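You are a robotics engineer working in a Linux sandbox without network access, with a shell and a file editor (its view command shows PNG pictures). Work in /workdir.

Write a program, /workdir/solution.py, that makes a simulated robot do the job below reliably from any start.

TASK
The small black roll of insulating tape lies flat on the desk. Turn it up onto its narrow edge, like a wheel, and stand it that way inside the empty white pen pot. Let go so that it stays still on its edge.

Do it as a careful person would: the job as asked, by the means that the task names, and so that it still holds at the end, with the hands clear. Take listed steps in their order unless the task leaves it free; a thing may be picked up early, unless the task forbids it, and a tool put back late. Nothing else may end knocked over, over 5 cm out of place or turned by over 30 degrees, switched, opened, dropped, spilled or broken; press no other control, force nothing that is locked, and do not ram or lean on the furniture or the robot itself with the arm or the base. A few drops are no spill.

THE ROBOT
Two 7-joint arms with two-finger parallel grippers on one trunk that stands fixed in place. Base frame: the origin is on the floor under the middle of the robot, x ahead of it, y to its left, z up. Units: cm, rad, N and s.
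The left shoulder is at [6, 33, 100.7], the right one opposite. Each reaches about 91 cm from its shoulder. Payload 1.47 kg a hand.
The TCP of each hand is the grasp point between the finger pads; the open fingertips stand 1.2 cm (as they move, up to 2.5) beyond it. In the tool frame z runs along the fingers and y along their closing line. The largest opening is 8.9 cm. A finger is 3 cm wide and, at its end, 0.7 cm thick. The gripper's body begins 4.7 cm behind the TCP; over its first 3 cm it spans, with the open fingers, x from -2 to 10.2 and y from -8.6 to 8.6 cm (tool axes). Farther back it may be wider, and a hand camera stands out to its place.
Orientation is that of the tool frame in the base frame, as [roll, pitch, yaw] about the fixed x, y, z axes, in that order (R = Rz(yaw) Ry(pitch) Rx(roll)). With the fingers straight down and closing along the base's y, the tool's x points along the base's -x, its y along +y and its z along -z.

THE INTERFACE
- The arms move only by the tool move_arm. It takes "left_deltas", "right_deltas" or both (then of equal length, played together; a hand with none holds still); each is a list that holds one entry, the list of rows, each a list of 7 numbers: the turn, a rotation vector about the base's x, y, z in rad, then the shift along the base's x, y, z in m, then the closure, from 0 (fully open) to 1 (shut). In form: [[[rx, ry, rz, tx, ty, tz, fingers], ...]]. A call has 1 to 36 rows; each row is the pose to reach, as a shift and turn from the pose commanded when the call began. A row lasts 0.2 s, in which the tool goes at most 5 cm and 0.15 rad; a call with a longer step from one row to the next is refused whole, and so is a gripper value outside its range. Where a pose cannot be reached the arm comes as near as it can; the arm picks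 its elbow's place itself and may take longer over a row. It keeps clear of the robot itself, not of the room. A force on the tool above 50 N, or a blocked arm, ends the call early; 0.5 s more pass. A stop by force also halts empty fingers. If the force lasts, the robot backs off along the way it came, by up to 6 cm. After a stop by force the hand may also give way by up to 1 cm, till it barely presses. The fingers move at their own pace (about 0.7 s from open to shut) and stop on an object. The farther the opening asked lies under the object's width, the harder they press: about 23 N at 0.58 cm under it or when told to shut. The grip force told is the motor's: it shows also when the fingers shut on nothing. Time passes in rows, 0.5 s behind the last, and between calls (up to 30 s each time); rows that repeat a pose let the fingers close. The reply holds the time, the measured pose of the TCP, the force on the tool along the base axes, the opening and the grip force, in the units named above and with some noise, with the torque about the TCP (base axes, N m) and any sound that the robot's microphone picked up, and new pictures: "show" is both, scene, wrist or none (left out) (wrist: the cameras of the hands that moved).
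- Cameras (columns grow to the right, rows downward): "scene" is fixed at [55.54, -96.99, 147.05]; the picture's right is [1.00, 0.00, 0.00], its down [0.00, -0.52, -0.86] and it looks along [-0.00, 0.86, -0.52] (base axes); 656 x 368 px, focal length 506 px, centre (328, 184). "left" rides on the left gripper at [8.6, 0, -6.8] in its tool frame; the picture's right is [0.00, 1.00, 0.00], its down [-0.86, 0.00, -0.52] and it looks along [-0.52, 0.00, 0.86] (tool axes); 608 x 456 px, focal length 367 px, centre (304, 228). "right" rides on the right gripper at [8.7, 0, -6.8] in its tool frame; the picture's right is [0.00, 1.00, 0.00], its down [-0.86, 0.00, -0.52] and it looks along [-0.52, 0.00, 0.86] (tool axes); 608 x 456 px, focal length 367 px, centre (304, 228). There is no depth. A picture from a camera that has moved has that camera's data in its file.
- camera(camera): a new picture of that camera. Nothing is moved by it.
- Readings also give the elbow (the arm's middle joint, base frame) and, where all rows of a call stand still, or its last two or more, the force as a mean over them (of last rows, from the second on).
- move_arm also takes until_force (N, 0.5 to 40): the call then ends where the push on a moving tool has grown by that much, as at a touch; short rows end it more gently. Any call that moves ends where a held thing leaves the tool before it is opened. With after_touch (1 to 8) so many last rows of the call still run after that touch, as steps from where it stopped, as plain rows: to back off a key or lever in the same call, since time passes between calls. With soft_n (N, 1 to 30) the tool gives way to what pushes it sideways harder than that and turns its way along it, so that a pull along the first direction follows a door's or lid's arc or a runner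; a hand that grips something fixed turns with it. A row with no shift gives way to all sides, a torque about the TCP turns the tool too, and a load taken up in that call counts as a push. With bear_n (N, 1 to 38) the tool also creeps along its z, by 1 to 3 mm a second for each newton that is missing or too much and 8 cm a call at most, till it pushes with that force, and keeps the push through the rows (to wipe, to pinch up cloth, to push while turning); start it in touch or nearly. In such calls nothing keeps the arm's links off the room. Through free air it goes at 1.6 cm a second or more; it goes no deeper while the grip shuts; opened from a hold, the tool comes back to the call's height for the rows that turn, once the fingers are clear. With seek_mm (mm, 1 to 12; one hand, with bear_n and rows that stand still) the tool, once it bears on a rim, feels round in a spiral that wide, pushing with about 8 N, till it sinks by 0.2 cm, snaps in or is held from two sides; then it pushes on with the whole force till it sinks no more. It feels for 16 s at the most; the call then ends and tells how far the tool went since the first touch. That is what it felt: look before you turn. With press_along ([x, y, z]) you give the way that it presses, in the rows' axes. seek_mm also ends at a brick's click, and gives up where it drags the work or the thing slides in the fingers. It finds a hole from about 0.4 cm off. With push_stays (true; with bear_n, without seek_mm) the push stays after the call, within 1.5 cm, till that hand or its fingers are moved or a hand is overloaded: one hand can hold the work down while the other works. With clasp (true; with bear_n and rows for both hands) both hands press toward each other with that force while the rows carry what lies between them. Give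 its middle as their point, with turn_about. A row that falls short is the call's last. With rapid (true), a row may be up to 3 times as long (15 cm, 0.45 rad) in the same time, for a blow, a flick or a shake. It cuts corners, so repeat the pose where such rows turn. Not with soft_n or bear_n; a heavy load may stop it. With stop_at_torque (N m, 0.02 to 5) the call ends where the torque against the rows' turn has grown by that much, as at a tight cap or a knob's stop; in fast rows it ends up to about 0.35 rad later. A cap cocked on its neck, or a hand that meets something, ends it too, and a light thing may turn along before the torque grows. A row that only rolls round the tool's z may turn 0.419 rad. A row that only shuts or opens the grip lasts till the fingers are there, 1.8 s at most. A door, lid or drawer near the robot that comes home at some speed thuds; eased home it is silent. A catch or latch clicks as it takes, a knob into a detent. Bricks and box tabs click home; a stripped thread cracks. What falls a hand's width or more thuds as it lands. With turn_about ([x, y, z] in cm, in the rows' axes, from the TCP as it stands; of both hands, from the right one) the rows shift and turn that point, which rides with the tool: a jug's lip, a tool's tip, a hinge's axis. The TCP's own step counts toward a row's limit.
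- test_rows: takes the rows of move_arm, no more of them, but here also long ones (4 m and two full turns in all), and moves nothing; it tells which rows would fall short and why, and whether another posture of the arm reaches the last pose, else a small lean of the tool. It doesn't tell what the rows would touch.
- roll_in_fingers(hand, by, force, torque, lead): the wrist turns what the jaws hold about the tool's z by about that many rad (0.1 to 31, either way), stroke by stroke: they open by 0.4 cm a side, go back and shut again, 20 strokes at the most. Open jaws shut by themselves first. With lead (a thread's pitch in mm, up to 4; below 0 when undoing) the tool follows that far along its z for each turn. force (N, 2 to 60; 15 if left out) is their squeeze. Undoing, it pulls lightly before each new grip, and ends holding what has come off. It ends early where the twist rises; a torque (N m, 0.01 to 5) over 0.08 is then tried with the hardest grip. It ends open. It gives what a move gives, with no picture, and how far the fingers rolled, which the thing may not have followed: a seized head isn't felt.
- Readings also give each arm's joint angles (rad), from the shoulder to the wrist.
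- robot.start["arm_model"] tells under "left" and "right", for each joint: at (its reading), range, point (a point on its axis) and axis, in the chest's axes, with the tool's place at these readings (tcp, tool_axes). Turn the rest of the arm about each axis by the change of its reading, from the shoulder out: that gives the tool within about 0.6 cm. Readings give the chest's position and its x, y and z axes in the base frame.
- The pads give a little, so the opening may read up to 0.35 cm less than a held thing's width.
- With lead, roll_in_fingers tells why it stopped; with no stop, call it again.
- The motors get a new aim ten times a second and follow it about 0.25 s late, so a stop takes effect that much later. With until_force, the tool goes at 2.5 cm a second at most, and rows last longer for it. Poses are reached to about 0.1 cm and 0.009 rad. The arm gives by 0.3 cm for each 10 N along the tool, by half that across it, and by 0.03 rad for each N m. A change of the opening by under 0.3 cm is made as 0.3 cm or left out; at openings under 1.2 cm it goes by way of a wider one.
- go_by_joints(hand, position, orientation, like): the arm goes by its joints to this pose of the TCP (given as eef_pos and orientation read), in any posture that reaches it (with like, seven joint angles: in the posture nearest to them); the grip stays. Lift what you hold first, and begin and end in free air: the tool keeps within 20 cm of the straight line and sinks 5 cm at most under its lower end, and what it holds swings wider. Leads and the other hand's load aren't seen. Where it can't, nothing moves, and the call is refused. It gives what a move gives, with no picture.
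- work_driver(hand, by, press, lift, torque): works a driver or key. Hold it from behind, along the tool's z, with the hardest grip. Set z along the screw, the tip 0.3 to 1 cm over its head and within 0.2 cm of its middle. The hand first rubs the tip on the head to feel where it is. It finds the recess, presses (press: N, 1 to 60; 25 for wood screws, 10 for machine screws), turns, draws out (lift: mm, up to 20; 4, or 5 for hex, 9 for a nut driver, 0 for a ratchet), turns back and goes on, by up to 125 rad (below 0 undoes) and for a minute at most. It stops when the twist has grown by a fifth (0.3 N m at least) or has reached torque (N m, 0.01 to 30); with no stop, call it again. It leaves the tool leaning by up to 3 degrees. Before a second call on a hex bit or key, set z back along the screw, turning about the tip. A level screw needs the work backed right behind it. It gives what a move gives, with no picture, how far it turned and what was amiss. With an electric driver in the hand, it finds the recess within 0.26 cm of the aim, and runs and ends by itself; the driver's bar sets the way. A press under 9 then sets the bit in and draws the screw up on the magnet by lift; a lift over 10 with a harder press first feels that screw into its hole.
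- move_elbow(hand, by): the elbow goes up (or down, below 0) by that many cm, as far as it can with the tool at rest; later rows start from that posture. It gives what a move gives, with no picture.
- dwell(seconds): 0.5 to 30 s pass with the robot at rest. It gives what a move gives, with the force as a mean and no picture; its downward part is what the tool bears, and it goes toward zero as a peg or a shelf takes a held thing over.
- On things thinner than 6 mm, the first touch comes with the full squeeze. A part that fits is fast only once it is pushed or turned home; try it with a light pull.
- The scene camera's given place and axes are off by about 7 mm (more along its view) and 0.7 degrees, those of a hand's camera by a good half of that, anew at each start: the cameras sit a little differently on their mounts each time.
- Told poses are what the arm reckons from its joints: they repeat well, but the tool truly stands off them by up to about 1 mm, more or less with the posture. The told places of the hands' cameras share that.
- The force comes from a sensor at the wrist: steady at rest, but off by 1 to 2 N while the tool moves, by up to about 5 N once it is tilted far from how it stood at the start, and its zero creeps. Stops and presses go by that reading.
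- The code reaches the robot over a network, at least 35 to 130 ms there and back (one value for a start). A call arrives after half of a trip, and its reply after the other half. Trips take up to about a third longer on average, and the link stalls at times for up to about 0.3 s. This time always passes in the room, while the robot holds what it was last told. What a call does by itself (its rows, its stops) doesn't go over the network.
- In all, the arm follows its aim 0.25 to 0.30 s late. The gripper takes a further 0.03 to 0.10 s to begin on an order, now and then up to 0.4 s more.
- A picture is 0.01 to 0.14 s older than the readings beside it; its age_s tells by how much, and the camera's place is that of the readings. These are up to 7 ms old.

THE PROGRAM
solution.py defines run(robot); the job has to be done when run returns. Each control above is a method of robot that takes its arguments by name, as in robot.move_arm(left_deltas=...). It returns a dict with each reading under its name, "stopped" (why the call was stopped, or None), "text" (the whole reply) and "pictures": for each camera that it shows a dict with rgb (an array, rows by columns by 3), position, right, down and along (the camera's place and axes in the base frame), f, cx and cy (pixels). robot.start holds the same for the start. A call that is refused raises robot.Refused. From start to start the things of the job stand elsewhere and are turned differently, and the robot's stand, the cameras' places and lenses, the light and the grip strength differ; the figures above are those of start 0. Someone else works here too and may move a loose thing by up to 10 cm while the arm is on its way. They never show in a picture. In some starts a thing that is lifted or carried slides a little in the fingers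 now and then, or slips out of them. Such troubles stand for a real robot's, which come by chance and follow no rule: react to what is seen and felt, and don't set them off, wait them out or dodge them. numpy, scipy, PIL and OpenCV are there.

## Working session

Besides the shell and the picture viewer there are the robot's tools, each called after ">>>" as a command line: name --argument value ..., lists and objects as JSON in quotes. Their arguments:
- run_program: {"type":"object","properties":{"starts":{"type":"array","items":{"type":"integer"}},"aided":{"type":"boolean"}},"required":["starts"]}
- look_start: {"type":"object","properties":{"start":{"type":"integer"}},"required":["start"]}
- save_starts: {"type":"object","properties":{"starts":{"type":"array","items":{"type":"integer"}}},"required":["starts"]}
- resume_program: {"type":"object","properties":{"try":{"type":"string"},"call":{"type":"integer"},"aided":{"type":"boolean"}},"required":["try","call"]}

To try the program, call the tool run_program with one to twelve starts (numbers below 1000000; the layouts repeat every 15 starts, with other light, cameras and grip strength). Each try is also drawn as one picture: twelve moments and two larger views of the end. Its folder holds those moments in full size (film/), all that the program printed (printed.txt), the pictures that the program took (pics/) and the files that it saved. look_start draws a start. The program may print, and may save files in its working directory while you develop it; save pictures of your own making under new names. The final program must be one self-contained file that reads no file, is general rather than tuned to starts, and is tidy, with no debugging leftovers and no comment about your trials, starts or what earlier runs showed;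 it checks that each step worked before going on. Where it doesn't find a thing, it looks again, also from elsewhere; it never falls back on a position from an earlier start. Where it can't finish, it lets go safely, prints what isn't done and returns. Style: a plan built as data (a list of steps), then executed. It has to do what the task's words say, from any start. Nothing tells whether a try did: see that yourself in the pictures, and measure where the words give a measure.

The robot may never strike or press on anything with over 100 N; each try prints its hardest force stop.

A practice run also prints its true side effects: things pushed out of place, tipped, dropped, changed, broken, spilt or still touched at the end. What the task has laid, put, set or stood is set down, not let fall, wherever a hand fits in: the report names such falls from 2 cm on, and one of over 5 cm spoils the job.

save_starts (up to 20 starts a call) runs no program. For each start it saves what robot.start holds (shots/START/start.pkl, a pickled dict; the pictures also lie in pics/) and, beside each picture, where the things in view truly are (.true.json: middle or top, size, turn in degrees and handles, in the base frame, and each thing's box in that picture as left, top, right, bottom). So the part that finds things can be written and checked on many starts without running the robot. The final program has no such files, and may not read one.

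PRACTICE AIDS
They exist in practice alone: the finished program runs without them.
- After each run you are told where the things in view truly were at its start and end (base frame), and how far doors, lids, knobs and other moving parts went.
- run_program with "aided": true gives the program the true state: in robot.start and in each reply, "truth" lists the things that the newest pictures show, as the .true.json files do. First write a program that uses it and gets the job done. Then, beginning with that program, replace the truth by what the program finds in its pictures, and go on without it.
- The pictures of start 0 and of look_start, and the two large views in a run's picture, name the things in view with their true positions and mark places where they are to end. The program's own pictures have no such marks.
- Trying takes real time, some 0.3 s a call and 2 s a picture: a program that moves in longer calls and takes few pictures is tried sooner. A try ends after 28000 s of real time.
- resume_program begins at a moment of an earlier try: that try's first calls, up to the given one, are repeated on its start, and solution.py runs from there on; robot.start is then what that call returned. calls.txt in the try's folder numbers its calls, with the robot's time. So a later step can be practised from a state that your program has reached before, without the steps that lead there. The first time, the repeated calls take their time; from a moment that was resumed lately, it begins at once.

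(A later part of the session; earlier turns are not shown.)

```bash
cd /workdir && ls && ls dev && cat mk.sh && wc -l dev/p[0-6]_*.py && cat dev/p0_head.py dev/p1_geom.py
```

```text
__pycache__
dev
dev_bak1
m_grip.png
m_left.png
m_right.png
m_scene.png
mk.sh
pics
runs
shots
solution.py
start0
v.png
aided_main.py
bundle.py
cal_main.py
chair.py
data.py
dbg.py
ed.py
explib.py
lib.py
mc.py
mc2.py
mont.py
old
p0_head.py
p1_geom.py
p2_vision.py
p3_room.py
p4_plan.py
p5_rig.py
p6_main.py
rect.py
sh.py
sm.py
t1.py
t10.py
t11.py
t12.py
t13.py
t14.py
t2.py
t3.py
t4.py
t5.py
t6.py
t7.py
t8.py
t9.py
t_cal.py
t_start.py
trueroom.py
x_look.py
x_resume.py
#!/bin/sh
cd /workdir; if [ "$1" = final ]; then cat dev/p[0-6]_*.py > solution.py; else cat dev/p[0-6]_*.py dev/dbg.py $1 > solution.py; fi; python -m pyflakes solution.py 2>/dev/null; python -m py_compile solution.py; wc -l solution.py
   49 dev/p0_head.py
  146 dev/p1_geom.py
  369 dev/p2_vision.py
   95 dev/p3_room.py
  218 dev/p4_plan.py
  145 dev/p5_rig.py
  447 dev/p6_main.py
 1469 total
"""Stand the roll of insulating tape on its edge inside the empty white pen pot.

One hand takes the flat roll across its diameter and tips it toward the other
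hand, which takes it by its flat faces near the rim, lowers it to the floor of
the pot and lets go.  Lengths are in cm, in the base frame unless said otherwise.
"""
from collections import namedtuple
from copy import copy
from functools import partial
from itertools import cycle, product

import cv2
import numpy as np
from scipy import ndimage
from scipy.spatial.transform import Rotation, Slerp

ROLL_RADIUS, ROLL_WIDTH = 3.1, 1.9
CORE_RADIUS, HOLE_RADIUS = 2.05, 1.7
POT_RADIUS, POT_MOUTH, POT_FOOT = 4.08, 3.79, 4.04      # radii
POT_HEIGHT, POT_FLOOR, POT_BAND = 9.77, 0.4, 0.61       # heights; the band runs round the mouth

FULL_OPENING = 8.9
PICK_OPENING = 7.4       # round the roll's diameter
FACE_OPENING = 3.4       # round the roll's flat faces
RELEASE_OPENING = 2.6    # as far as the fingers open inside the pot
HOOK_DEPTH = 0.8         # of the shut fingertips' corner in the roll's hole
NECK = 2.2               # behind the TCP, the hand is narrower than the pot's mouth up to here
KNUCKLE_WIDTH = 1.4
GRIP_RESERVE = 0.25      # the roll is to meet the pot's floor this much before the neck meets its rim

CAMERA_PLACE, CAMERA_TILT = np.array([8.6, 0.0, -6.8]), 31.0

HANDS = ("left", "right")
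OTHER = {"left": "right", "right": "left"}
UP = np.array([0.0, 0.0, 1.0])

Pose = namedtuple("Pose", "p R")            # TCP and tool axes (as columns)
Roll = namedtuple("Roll", "centre axis")


class Setback(Exception):
    """A step did not work."""


def require(condition, trouble):
    if not condition:
        raise Setback(trouble)


# ---------------------------------------------------------------- geometry

def norm(v):
    return np.linalg.norm(v, axis=-1)


def unit(v):
    return v / np.maximum(norm(v), 1e-9)[..., None]


def turn(axis, degrees):
    return Rotation.from_rotvec(np.radians(degrees) * np.asarray(axis, float)).as_matrix()


def turn_between(start, end):
    return Rotation.from_matrix(end @ np.swapaxes(start, -1, -2)).as_rotvec()


def leaning(heading, lean):
    """Tool axes with the camera toward `heading` and the fingers swung `lean` degrees that way."""
    return turn(UP, heading) @ turn([0, 1, 0], -lean) @ np.diag([1.0, -1.0, -1.0])


def raised(pose, by):
    return Pose(pose.p + by * UP, pose.R)


def shifted(pose, by):
    return Pose(pose.p + by, pose.R)


def rolled(pose, degrees):
    return Pose(pose.p, pose.R @ turn(UP, degrees))


def backed(pose, by):
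    return Pose(pose.p - by * pose.R[..., 2], pose.R)


def stacked(poses):
    return Pose(np.array([pose.p for pose in poses]), np.array([pose.R for pose in poses]))


def to_base(pose, roll):
    return Roll(pose.p + pose.R @ roll.centre, pose.R @ roll.axis)


def to_tool(pose, roll):
    return Roll(pose.R.T @ (roll.centre - pose.p), pose.R.T @ roll.axis)


def spokes(axis, count):
    """Unit vectors spread evenly round an axis."""
    first = unit(np.cross(axis, np.eye(3)[np.argmin(np.abs(axis))]))
    angles = np.linspace(0, 2 * np.pi, count, endpoint=False)[:, None]
    return np.cos(angles) * first + np.sin(angles) * np.cross(axis, first)


def frame_of(roll):
    across = spokes(roll.axis, 4)
    return Pose(roll.centre, np.column_stack([across[0], across[1], roll.axis]))


def stands(roll):
    return abs(roll.axis[2]) < 0.2


def lies(roll):
    return abs(roll.axis[2]) > 0.9999


def fingertip(opening):
    """How far the fingertips stand beyond the TCP; the fingers swing on links of 5.5 cm."""
    return np.sqrt(5.5 ** 2 - (opening / 2 - 0.9) ** 2) - 3.0


def hand_boxes(opening):
    """The hand as boxes (x, y and z spans in the tool frame); the first two are the fingers."""
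    pad, tip = opening / 2, fingertip(opening)
    knuckle_y, knuckle_z = 5.5 + 0.38 * opening, -3.6 - 0.32 * opening
    paired = [((-1.6, 1.6), (pad, pad + 1.3), (tip - 4.0, tip)),
              ((-1.5, 1.5), (pad, pad + 2.0), (-4.7, tip - 3.7)),
              ((-0.7, 0.7), (pad + 1.5, pad + 3.3), (-6.0, tip - 5.0)),
              ((-0.7, 0.7), (4.0, knuckle_y), (knuckle_z - 2.2, knuckle_z + 1.0))]
    boxes = [(x, (side * y[0], side * y[1]), z) for x, y, z in paired for side in (1, -1)]
    return boxes + [((-2.2, 2.2), (-5.0, 5.0), (-18.0, -4.7)),
                    ((-3.5, 3.5), (-3.2, 3.2), (-18.0, -8.5)),
                    ((-5.9, -3.5), (-1.6, 1.6), (-12.0, -7.7)),
                    ((3.0, 7.5), (-0.8, 0.8), (-12.5, -9.0)),
                    ((7.3, 10.6), (-1.7, 1.7), (-10.0, -6.5))]


def box_points(boxes, spacing=2.0):
    """Points spread through the boxes, corners included."""
    def along(span):
        return np.linspace(*span, int(np.ceil(abs(span[1] - span[0]) / spacing)) + 1)
    return np.array([point for box in boxes for point in product(*map(along, box))])


class Arm:
    """Kinematics of one arm, for many joint sets at once, in postures with the elbow up."""

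    def __init__(self, start, hand):
        model = start["arm_model"][hand]
        chest, origin = np.array(start["chest axes"]).T, np.array(start["chest position"])
        self.at, self.limits = np.array(model["at"]), np.array(model["range"])
        self.points = np.array(model["point"]) @ chest.T + origin
        self.axes = unit(np.array(model["axis"]) @ chest.T)
        self.tool = Pose(chest @ model["tcp"] + origin,
                         Rotation.from_matrix(chest @ np.array(model["tool_axes"]).T).as_matrix())
        self.shoulder, self.side = self.points[0], np.sign(self.points[0, 1])

    def forward(self, joints):
        """The tool's poses, and each joint's point and axis."""
        R, shift = np.tile(np.eye(3), (len(joints), 1, 1)), np.zeros((len(joints), 3))
        points, axes = [], []
        for j in range(7):
            points.append(R @ self.points[j] + shift)
            axes.append(R @ self.axes[j])
            R = R @ Rotation.from_rotvec(np.outer(joints[:, j] - self.at[j], self.axes[j])).as_matrix()
            shift = points[j] - R @ self.points[j]
        return Pose(R @ self.tool.p + shift, R @ self.tool.R), np.stack(points, 1), np.stack(axes, 1)

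    def solve(self, poses):
        """Joint sets for the poses, and their slack (rad) to a limit or a stretched elbow."""
        p, R = poses.p.reshape(-1, 3), poses.R.reshape(-1, 3, 3)
        joints = np.tile([0.0, 0.4, 0.0, 1.6, 0.0, 1.1, 0.0], (len(p), 1))
        wrist = p - 25 * R[:, :, 2] - self.shoulder
        joints[:, 0] = np.arctan2(wrist[:, 1], wrist[:, 0]) * self.axes[0, 2]
        rest = np.swapaxes(self.forward(joints)[0].R, 1, 2) @ R
        joints[:, 6] = (np.arctan2(rest[:, 1, 0] - rest[:, 0, 1], rest[:, 0, 0] + rest[:, 1, 1])
                        * np.sign(self.axes[6] @ self.tool.R[:, 2]))
        for _ in range(25):
            tool, points, axes = self.forward(joints)
            error = np.hstack([(p - tool.p) / 30, turn_between(tool.R, R)])
            rates = np.concatenate([np.cross(axes, tool.p[:, None] - points) / 30, axes], 2)
            rates[:, 2] = 0
            normal = np.swapaxes(rates, 1, 2) @ rates + 1e-3 * np.eye(6)
            step = (rates @ np.linalg.solve(normal, error[..., None]))[..., 0]
            joints += step * np.minimum(1, 0.3 / (np.abs(step).max(1, keepdims=True) + 1e-9))
        joints[:, 6] = (joints[:, 6] + np.pi) % (2 * np.pi) - np.pi
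        slack = np.minimum(joints - self.limits[:, 0], self.limits[:, 1] - joints).min(1)
        slack = np.minimum.reduce([slack, joints[:, 3] - 0.55, joints[:, 5] - 0.05])
        return joints, np.where(norm(error) < 2e-3, slack, -1.0)
```

```bash
cd /workdir && cat dev/p6_main.py
```

```text
# ---------------------------------------------------------------- the job

ON_DESK, BY_DIAMETER, BY_FACES = "on the desk", "held across its diameter", "held by its faces"
IN_POT, FALLEN_IN_POT, POT_IN_HAND = "in the pot", "fallen over in the pot", "in or beside the held pot"

# Where the hands look from: ahead of and beside the things' middle, turned inward, and leaning.
LOOKOUTS = [(2, 16, 0, 40), (-8, 17, 25, 40), (0, 30, 55, 55), (-14, 14, 0, 50), (-10, 30, -15, 45)]


class Job:
    """What is known about the desk, and the steps that act on it."""

    def __init__(self, robot):
        self.rig = Rig(robot)
        self.arms = self.rig.arms
        self.overviews = [self.rig.view(name, picture) for name, picture in robot.start["pictures"].items()]
        self.desk = self.room = self.roll = self.pot = None
        self.hand = None          # the hand that is to take, or holds, the roll
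        self.held = None          # the roll in that hand's tool frame
        self.goal = None          # the pose that the working hand is closing in on
        self.way_out = None       # (hand, pose) to return to from a tight place
        self.lookouts = cycle(LOOKOUTS)
        self.place = ON_DESK      # where the roll is thought to be while no hand holds it
        self.tipped = None        # the pose in which the pot is emptied
        self.blind_posts = []     # watch posts from which the pot was not seen

    # ---- helpers

    @property
    def helper(self):
        return OTHER[self.hand]

    def state(self):
        """Where the roll is."""
        if self.held is None or self.rig.opening(self.hand) < 1:
            return self.place
        return BY_FACES if abs(self.held.axis[1]) > 0.5 else BY_DIAMETER

    def load(self, hand):
        return self.held if hand == self.hand else None

    def room_with_pot(self):
        return self.room.including(pot_gap, self.pot)

    def way(self, hand, goal):
        rig, other = self.rig, OTHER[hand]
        room = self.room_with_pot().including(hand_gap, rig.pose(other), rig.opening(other), self.load(other))
        return find_way(room, self.arms[hand], rig.pose(hand), goal, rig.opening(hand), self.load(hand))

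    def travel(self, hand, goal):
        way = self.way(hand, goal)
        require(way.spare > 0, f"the {hand} hand has no clear way")
        self.rig.swing(hand, way, 3.5 if self.load(hand) is None else 2.0)

    def park(self, hand, goal):
        """Travel to a pose in free air, and untwist the arm there if it needs that."""
        self.travel(hand, goal)
        if abs(self.rig.joints(hand)[2]) > 1.5:
            self.rig.take_posture(hand, goal)

    def spread_hands(self, ahead, aside, inward, lean):
        """Bring both hands high over the desk, on either side of the things."""
        seen = [place for place in (self.roll and self.roll.centre, self.pot) if place is not None]
        x, y, _ = np.mean(seen or [self.arms["left"].shoulder * [1, 0, 1] + [60, 0, 0]], 0)
        z = self.rig.pose("left").p[2] if self.desk is None else self.desk + 28
        goals = {hand: Pose(np.array([np.clip(x, 60, 72) + ahead, np.clip(y, -6, 6) + aside * arm.side, z]),
                            leaning(-inward * arm.side, lean)) for hand, arm in self.arms.items()}
        if self.room is None:
            for hand in sorted(HANDS, key=lambda hand: -y * self.arms[hand].side):
                self.rig.take_posture(hand, goals[hand])
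        else:
            for hand in sorted(HANDS, key=lambda hand: -self.way(hand, goals[hand]).spare):
                self.park(hand, goals[hand])

    def look_round(self):
        """Pictures from the next lookout."""
        self.spread_hands(*next(self.lookouts))
        for hand in HANDS:
            if self.rig.opening(hand) < FULL_OPENING - 0.3:
                self.rig.fingers(hand, FULL_OPENING)
        return [self.rig.calibrated_look(hand) for hand in HANDS]

    def spot_things(self, views):
        """Look for the roll and the pot; tells whether the views show both."""
        roll = find_roll(views, self.room and self.desk)
        if roll is not None:
            self.roll = roll
            if self.room is None:
                self.desk = roll.centre[2] - ROLL_WIDTH / 2
        pot = None if self.desk is None else find_pot(views, self.desk)
        self.pot = self.pot if pot is None else pot
        return roll is not None and pot is not None

    def sight_pot(self, views):
        """Bring the pot's place up to date; tells whether the views show it."""
        pot = find_pot(views, self.desk, self.pot)
        self.pot = self.pot if pot is None else pot
        return pot is not None

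    def sight_roll(self):
        """Look closely at the loose roll, and move the goal along with it; tells by how much."""
        view = self.rig.calibrated_look(self.hand)
        roll = find_edge_on(self.roll, view) if stands(self.roll) else find_roll([view], self.desk)
        require(roll is not None, "the roll is no longer under the hand")
        if lies(roll) and abs(roll.centre[2] - ROLL_WIDTH / 2 - self.desk) < 0.6:
            self.desk = roll.centre[2] - ROLL_WIDTH / 2
        shift, self.roll = roll.centre - self.roll.centre, roll
        self.goal = shifted(self.goal, shift)
        return norm(shift)

    def sight_held(self, views):
        held = find_held(self.held, [view.from_hand(self.hand) for view in trusted(views)])
        require(held is not None, "the roll does not show between the fingers")
        self.held = held

    def post_helper(self, busy, aside):
        """Have the free hand watch the pot, clear of the poses at which the other one will be busy."""
        room = self.room_with_pot()
        for pose in busy:
            room = room.including(hand_gap, pose, FULL_OPENING, self.held)
        arm = self.arms[self.helper]
        aside = max([aside] + [arm.side * pose.p[1] + 18 for pose in busy])
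        post = choose_watch_post(room, arm, self.pot, aside, self.blind_posts)
        self.park(self.helper, usable(post, "the free hand has no place to watch from"))

    def best_entry(self, hand):
        return choose_entry(self.room, self.arms[hand], self.pot, self.load(hand))

    def choose_grasp(self, hand, roll):
        """That hand's grasp; its merit includes that of the entry into the pot that would follow."""
        room, arm = self.room_with_pot(), self.arms[hand]
        entry = self.best_entry(hand if stands(roll) else OTHER[hand])
        grasp = (choose_face_grasp(room, arm, roll, face_hold(lean_of(entry.pose.R))) if stands(roll)
                 else choose_diameter_grasp(room, arm, roll))
        return Choice(grasp.merit + entry.merit, grasp.pose)

    def can_grasp(self, roll):
        return any(np.isfinite(self.choose_grasp(hand, roll).merit) for hand in HANDS)

    def choose_pull(self):
        """A shift that brings the lying roll to where it can be grasped, with each hand's hook for it."""
        room = self.room_with_pot()
        for pull in open_pulls(room, self.roll) if abs(self.roll.axis[2]) > 0.9 else []:
            hooks = {hand: choose_hook(room, arm, self.roll, pull) for hand, arm in self.arms.items()}
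            if (any(np.isfinite(choice.merit) for choice in hooks.values())
                    and self.can_grasp(Roll(self.roll.centre + pull, UP))):
                return pull, hooks
        raise Setback("the roll or the pot is out of the hands' reach")

    def assign(self, choices):
        """Give the work to the hand with the better choice."""
        self.hand = max(HANDS, key=lambda hand: choices[hand].merit)
        self.goal = usable(choices[self.hand], "the roll or the pot is out of the hands' reach")

    def make_room(self, *poses):
        """Have the free hand stand well aside while the other one goes down to these poses."""
        self.post_helper([self.rig.pose(self.hand), *poses, *(raised(pose, 2 * HOVER) for pose in poses)], aside=26)

    def approach(self, opening):
        """Hover over the goal and look; tells whether the things are still where it was chosen for."""
        pot = self.pot
        self.rig.fingers(self.hand, opening)
        self.travel(self.hand, raised(self.goal, HOVER))
        self.sight_pot([self.rig.calibrated_look(self.helper)])
        return self.sight_roll() < 0.8 and norm(self.pot - pot) < 0.8

    def in_pot(self, R):
        return placing(self.pot + (POT_FLOOR + ROLL_RADIUS) * UP, self.held, R)

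    def back_out(self, step=1.0):
        if self.way_out is not None:
            self.rig.straight(*self.way_out, step)
            self.way_out = None

    # ---- steps

    def take_pot(self):
        pours = {hand: choose_pour(self.room, arm, self.pot) for hand, arm in self.arms.items()}
        self.assign({hand: grasp for hand, (grasp, _) in pours.items()})
        rig, hand, pot = self.rig, self.hand, self.pot
        self.tipped = pours[hand][1]
        self.make_room(self.goal, self.tipped)
        rig.fingers(hand, FULL_OPENING)
        self.travel(hand, backed(self.goal, STAND_OFF))
        pot_seen = self.sight_pot([rig.look(camera) for camera in HANDS])
        require(pot_seen and norm(self.pot - pot) < 1, "the pot has moved")
        self.goal = shifted(self.goal, self.pot - pot)
        self.way_out = (hand, backed(self.goal, STAND_OFF))
        rig.straight(hand, backed(self.goal, STAND_OFF - 0.5))
        require(rig.feel(hand, self.goal, force=4) < 0.3, "the fingers met something")
        rig.fingers(hand, 0)
        require(rig.grips(hand, 2 * POT_FOOT), "the fingers missed the pot")
        self.place = POT_IN_HAND

    def tip_out(self):
        rig, hand = self.rig, self.hand
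        upright = Pose(self.tipped.p, self.goal.R)
        rig.move(hand, stacked([self.goal, raised(self.goal, 1.5), upright, self.tipped]), step=1.0)
        rig.wait(2)
        rig.straight(hand, raised(self.tipped, 3), step=0.5)

    def put_pot_back(self):
        rig, hand, start = self.rig, self.hand, self.rig.pose(self.hand)
        above = raised(self.goal, start.p[2] - self.goal.p[2])
        rig.follow(hand, paced(stacked([start, Pose(start.p, above.R), above]), 1.0))
        rig.feel(hand, raised(self.goal, -0.5), force=3, step=0.3)
        rig.fingers(hand, FULL_OPENING)
        self.place = ON_DESK
        self.back_out(step=0.5)

    def survey(self):
        if self.room is None:
            self.spot_things(self.overviews)
        views = self.look_round()
        for _ in LOOKOUTS:
            views += self.look_round()
            if self.spot_things(views):
                break
        else:
            if not self.spot_things(views + [self.rig.look("scene")]):
                self.place = ON_DESK if self.room is None else IN_POT
                raise Setback("the pictures do not show both")
        self.room = Room(self.overviews + views[:6], self.desk,
                         [(self.roll.centre, ROLL_RADIUS), (self.pot, POT_RADIUS)])

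    def pull_free(self):
        if self.can_grasp(self.roll):
            return
        pull, hooks = self.choose_pull()
        self.assign(hooks)
        self.make_room(self.goal, shifted(self.goal, pull))
        rig, hand = self.rig, self.hand
        require(self.approach(FACE_OPENING), "the things have moved")
        rig.fingers(hand, 0.1)
        self.way_out = (hand, raised(self.goal, HOVER))
        rig.straight(hand, raised(self.goal, HOOK_DEPTH + 1), step=1.0)
        require(rig.feel(hand, self.goal, force=4, step=0.3) < 0.3, "the fingers missed the roll's hole")
        rig.feel(hand, shifted(self.goal, pull), force=6)
        self.way_out = (hand, raised(rig.pose(hand), HOVER))
        self.back_out()
        self.survey()

    def assign_hands(self):
        self.assign({hand: self.choose_grasp(hand, self.roll) for hand in HANDS})
        self.make_room(self.goal)

    def hover(self):
        for _ in range(3):
            if self.approach(FACE_OPENING if stands(self.roll) else PICK_OPENING):
                return
            self.goal = usable(self.choose_grasp(self.hand, self.roll), "the roll has moved out of this hand's reach")
        raise Setback("the things do not stay where they are seen")

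    def pick_up(self):
        rig, hand = self.rig, self.hand
        self.way_out = (hand, raised(self.goal, HOVER))
        rig.straight(hand, raised(self.goal, 2.5), step=1.0)
        require(self.sight_roll() < 0.8, "the roll has moved")
        rig.straight(hand, raised(self.goal, 2.0))
        require(rig.feel(hand, self.goal, force=5) < 0.4, "the fingers met something on their way down")
        rig.fingers(hand, 0)
        require(rig.grips(hand, ROLL_WIDTH if stands(self.roll) else 2 * ROLL_RADIUS), "the fingers missed the roll")
        self.held = centred(to_tool(rig.pose(hand), self.roll))
        self.back_out()

    def offer(self):
        self.sight_held([self.rig.look(self.hand)])
        self.sight_pot([self.rig.look(self.helper)])
        entry = usable(self.best_entry(self.helper), "the pot is out of the other hand's reach")
        giving, taking = choose_meeting(self.room_with_pot(), self.arms[self.hand], self.arms[self.helper],
                                        self.held, entry)
        self.travel(self.hand, usable(giving, "the hands have no place to meet"))
        self.rig.fingers(self.helper, FACE_OPENING)
        self.travel(self.helper, backed(taking.pose, STAND_OFF))

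    def hand_over(self):
        rig, giver, taker = self.rig, self.hand, self.helper
        hold = face_hold(lean_of(self.best_entry(taker).pose.R))
        self.sight_held([rig.look(giver), rig.look(taker)])
        roll = to_base(rig.pose(giver), self.held)
        goal = taking_pose(rig.pose(giver), self.held, hold, np.sign(roll.axis @ rig.pose(taker).R[:, 1]))
        self.way_out = (taker, backed(goal, STAND_OFF))
        rig.straight(taker, backed(goal, 2.5), step=1.0)
        require(rig.feel(taker, goal, force=5) < 0.3, "the taking fingers met something")
        rig.fingers(taker, 0)
        require(rig.grips(taker, ROLL_WIDTH), "the taking fingers missed the roll")
        self.hand, self.held = taker, centred(to_tool(rig.pose(taker), roll))
        rig.fingers(giver, FULL_OPENING)
        self.back_out()
        self.sight_held([rig.look(giver)])

    def make_way(self):
        self.post_helper([self.rig.pose(self.hand), raised(self.best_entry(self.hand).pose, POT_HOVER)], aside=0)
        if not self.sight_pot([self.rig.calibrated_look(self.helper)]):
            self.blind_posts.append(self.rig.pose(self.helper))
            require(self.sight_pot([self.rig.look(self.hand), self.rig.look("scene")]), "the pot is out of sight")

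    def carry(self):
        for _ in range(3):
            entry = usable(self.best_entry(self.hand), "the hand cannot enter the pot as it holds the roll")
            above = raised(entry, POT_HOVER)
            away = (self.rig.pose(self.hand).p - above.p) * [1, 1, 0]
            beside = shifted(above, 6 * unit(away))
            if norm(away) > 6 and self.arms[self.hand].solve(beside)[1][0] > 0 < self.way(self.hand, beside).spare:
                self.travel(self.hand, beside)
            self.travel(self.hand, above)
            views = [self.rig.look(hand) for hand in HANDS]
            require(self.sight_pot(views), "the pot is no longer under the roll")
            self.sight_held(views)
            self.goal = self.in_pot(entry.R)
            if norm(self.goal.p - entry.p) < 0.6:
                return
        raise Setback("the things do not stay where they are seen")

    def lower(self):
        rig, hand, goal = self.rig, self.hand, self.goal
        self.way_out = (hand, raised(goal, POT_HOVER))
        rig.straight(hand, raised(goal, POT_HOVER - 1))
        require(rig.feel(hand, raised(goal, IN_MOUTH), force=4) < 0.3, "the roll met the pot's rim")
        pot_seen = any(self.sight_pot([rig.look(camera)]) for camera in (hand, self.helper))
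        require(pot_seen and norm(self.in_pot(goal.R).p - goal.p) < 1.2, "the pot is not round the roll")
        require(rig.feel(hand, raised(goal, 0.8), force=4) < 0.3, "the roll met something above the pot's floor")
        deepest = self.pot[2] + POT_HEIGHT - deepest_entry(goal.R) - 0.15
        rig.feel(hand, raised(goal, max(deepest - goal.p[2], -0.6)), force=2, step=0.1)
        require(rig.pose(hand).p[2] - goal.p[2] < 0.5, "the roll did not reach the pot's floor")

    def let_go(self):
        rig, hand = self.rig, self.hand
        rig.fingers(hand, RELEASE_OPENING)
        require(rig.opening(hand) > ROLL_WIDTH + 0.3, "the fingers did not open")
        self.held, self.place = None, IN_POT
        rig.wait(1)
        rig.straight(hand, raised(rig.pose(hand), 2.5), step=0.3)
        self.back_out()

    def inspect(self):
        rig, hand = self.rig, self.hand
        rig.fingers(hand, FULL_OPENING)
        above = choose_look_into(self.room_with_pot(), self.arms[hand], self.pot, rig.joints(hand)[6])
        self.travel(hand, usable(above, "no camera can look into the pot"))
        last = None
        for _ in range(6):
            view = rig.look(hand)
            require(self.sight_pot([view]), "the pot is not under the camera")
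            patch = dark_patch(view, self.pot)
            if patch is None:
                self.place = ON_DESK
                raise Setback("the roll is not in the pot")
            middle, length, breadth = patch
            if length < 1.5 * ROLL_RADIUS or breadth > 1.5 * ROLL_WIDTH:
                self.place = FALLEN_IN_POT
                raise Setback("the roll is not on its edge")
            if last is not None and norm(middle - last) < 0.1:
                return
            last = middle
            rig.wait(2)
        raise Setback("the roll does not come to rest")

    def clear_hands(self):
        self.spread_hands(-10, 26, 0, 20)

    # ---- when a step fails

    def recover(self):
        """Let things settle, open what holds nothing, and leave any tight place."""
        self.rig.wait(1.5)
        if self.state() == POT_IN_HAND:
            self.put_pot_back()
        if self.held is not None and self.state() == ON_DESK:
            over_pot = norm((self.rig.pose(self.hand).p - self.pot)[:2]) < POT_RADIUS
            self.held, self.place = None, IN_POT if over_pot else ON_DESK
        for hand in HANDS:
            if self.rig.asked[hand] == 0 and self.load(hand) is None:
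                self.rig.fingers(hand, self.rig.opening(hand) + 1.5)
        self.back_out()

    def set_down(self):
        """Put the held roll back on bare desk."""
        rig, hand = self.rig, self.hand
        goal = usable(choose_set_down(self.room_with_pot(), self.arms[hand], self.held), "no bare desk is in reach")
        self.make_room(goal)
        self.travel(hand, raised(goal, HOVER))
        self.way_out = (hand, raised(goal, HOVER))
        rig.feel(hand, raised(goal, -1.5), force=3, step=0.3)
        rig.fingers(hand, rig.opening(hand) + 1.5)
        self.held = None
        self.back_out()


def centred(held):
    """The roll as shutting fingers leave it: midway between them, and square to their pads."""
    axis = np.array([0.0, 1.0, 0.0]) if abs(held.axis[1]) > 0.5 else unit(held.axis * [1, 0, 1])
    return Roll(held.centre * [1, 0, 1], axis)


# A step runs if the roll is as `state` says, and has to leave it in one of the states in `leaves`.
Step = namedtuple("Step", "name action state leaves")

PLAN = [
    Step("take hold of the pot", Job.take_pot, FALLEN_IN_POT, [POT_IN_HAND]),
    Step("tip the fallen roll out of the pot", Job.tip_out, POT_IN_HAND, [POT_IN_HAND]),
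    Step("put the pot back", Job.put_pot_back, POT_IN_HAND, [ON_DESK]),
    Step("find the roll and the pot", Job.survey, ON_DESK, [ON_DESK]),
    Step("slide the roll into the open if it is hemmed in", Job.pull_free, ON_DESK, [ON_DESK]),
    Step("choose the hands", Job.assign_hands, ON_DESK, [ON_DESK]),
    Step("hover over the roll", Job.hover, ON_DESK, [ON_DESK]),
    Step("pick the roll up", Job.pick_up, ON_DESK, [BY_DIAMETER, BY_FACES]),
    Step("tip the roll toward the other hand", Job.offer, BY_DIAMETER, [BY_DIAMETER]),
    Step("take the roll by its faces", Job.hand_over, BY_DIAMETER, [BY_FACES]),
    Step("make way and look at the pot", Job.make_way, BY_FACES, [BY_FACES]),
    Step("bring the roll upright over the pot", Job.carry, BY_FACES, [BY_FACES]),
    Step("lower the roll to the pot's floor", Job.lower, BY_FACES, [BY_FACES]),
    Step("let go", Job.let_go, BY_FACES, [IN_POT]),
    Step("see that the roll stands still on its edge", Job.inspect, IN_POT, [IN_POT]),
    Step("take the hands clear", Job.clear_hands, IN_POT, [IN_POT]),
]
MOST_SETBACKS = 12


def run(robot):
    job, index, setbacks = Job(robot), 0, []

    def attempt(name, action, leaves=None):
        try:
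            action(job)
            require(leaves is None or job.state() in leaves, "the roll has left the fingers")
        except (Setback, robot.Refused) as trouble:
            print(f"Could not {name}: {trouble}.")
            return False
        return True

    while index < len(PLAN):
        step = PLAN[index]
        if step.state != job.state() or attempt(step.name, step.action, step.leaves):
            index += 1
            continue
        setbacks.append(step)
        attempt("back out", Job.recover)
        giving_up = len(setbacks) > MOST_SETBACKS
        if job.held is not None and (giving_up or setbacks.count(step) % 3 == 0):
            attempt("set the roll down", Job.set_down)
        index = [step.state for step in PLAN].index(job.state())
        if giving_up:
            attempt("take the hands clear", Job.clear_hands)
            print("Not done: " + "; ".join(step.name for step in PLAN[index:]) + ".")
            return
    print("Done: the roll stands on its edge in the pot.")
```

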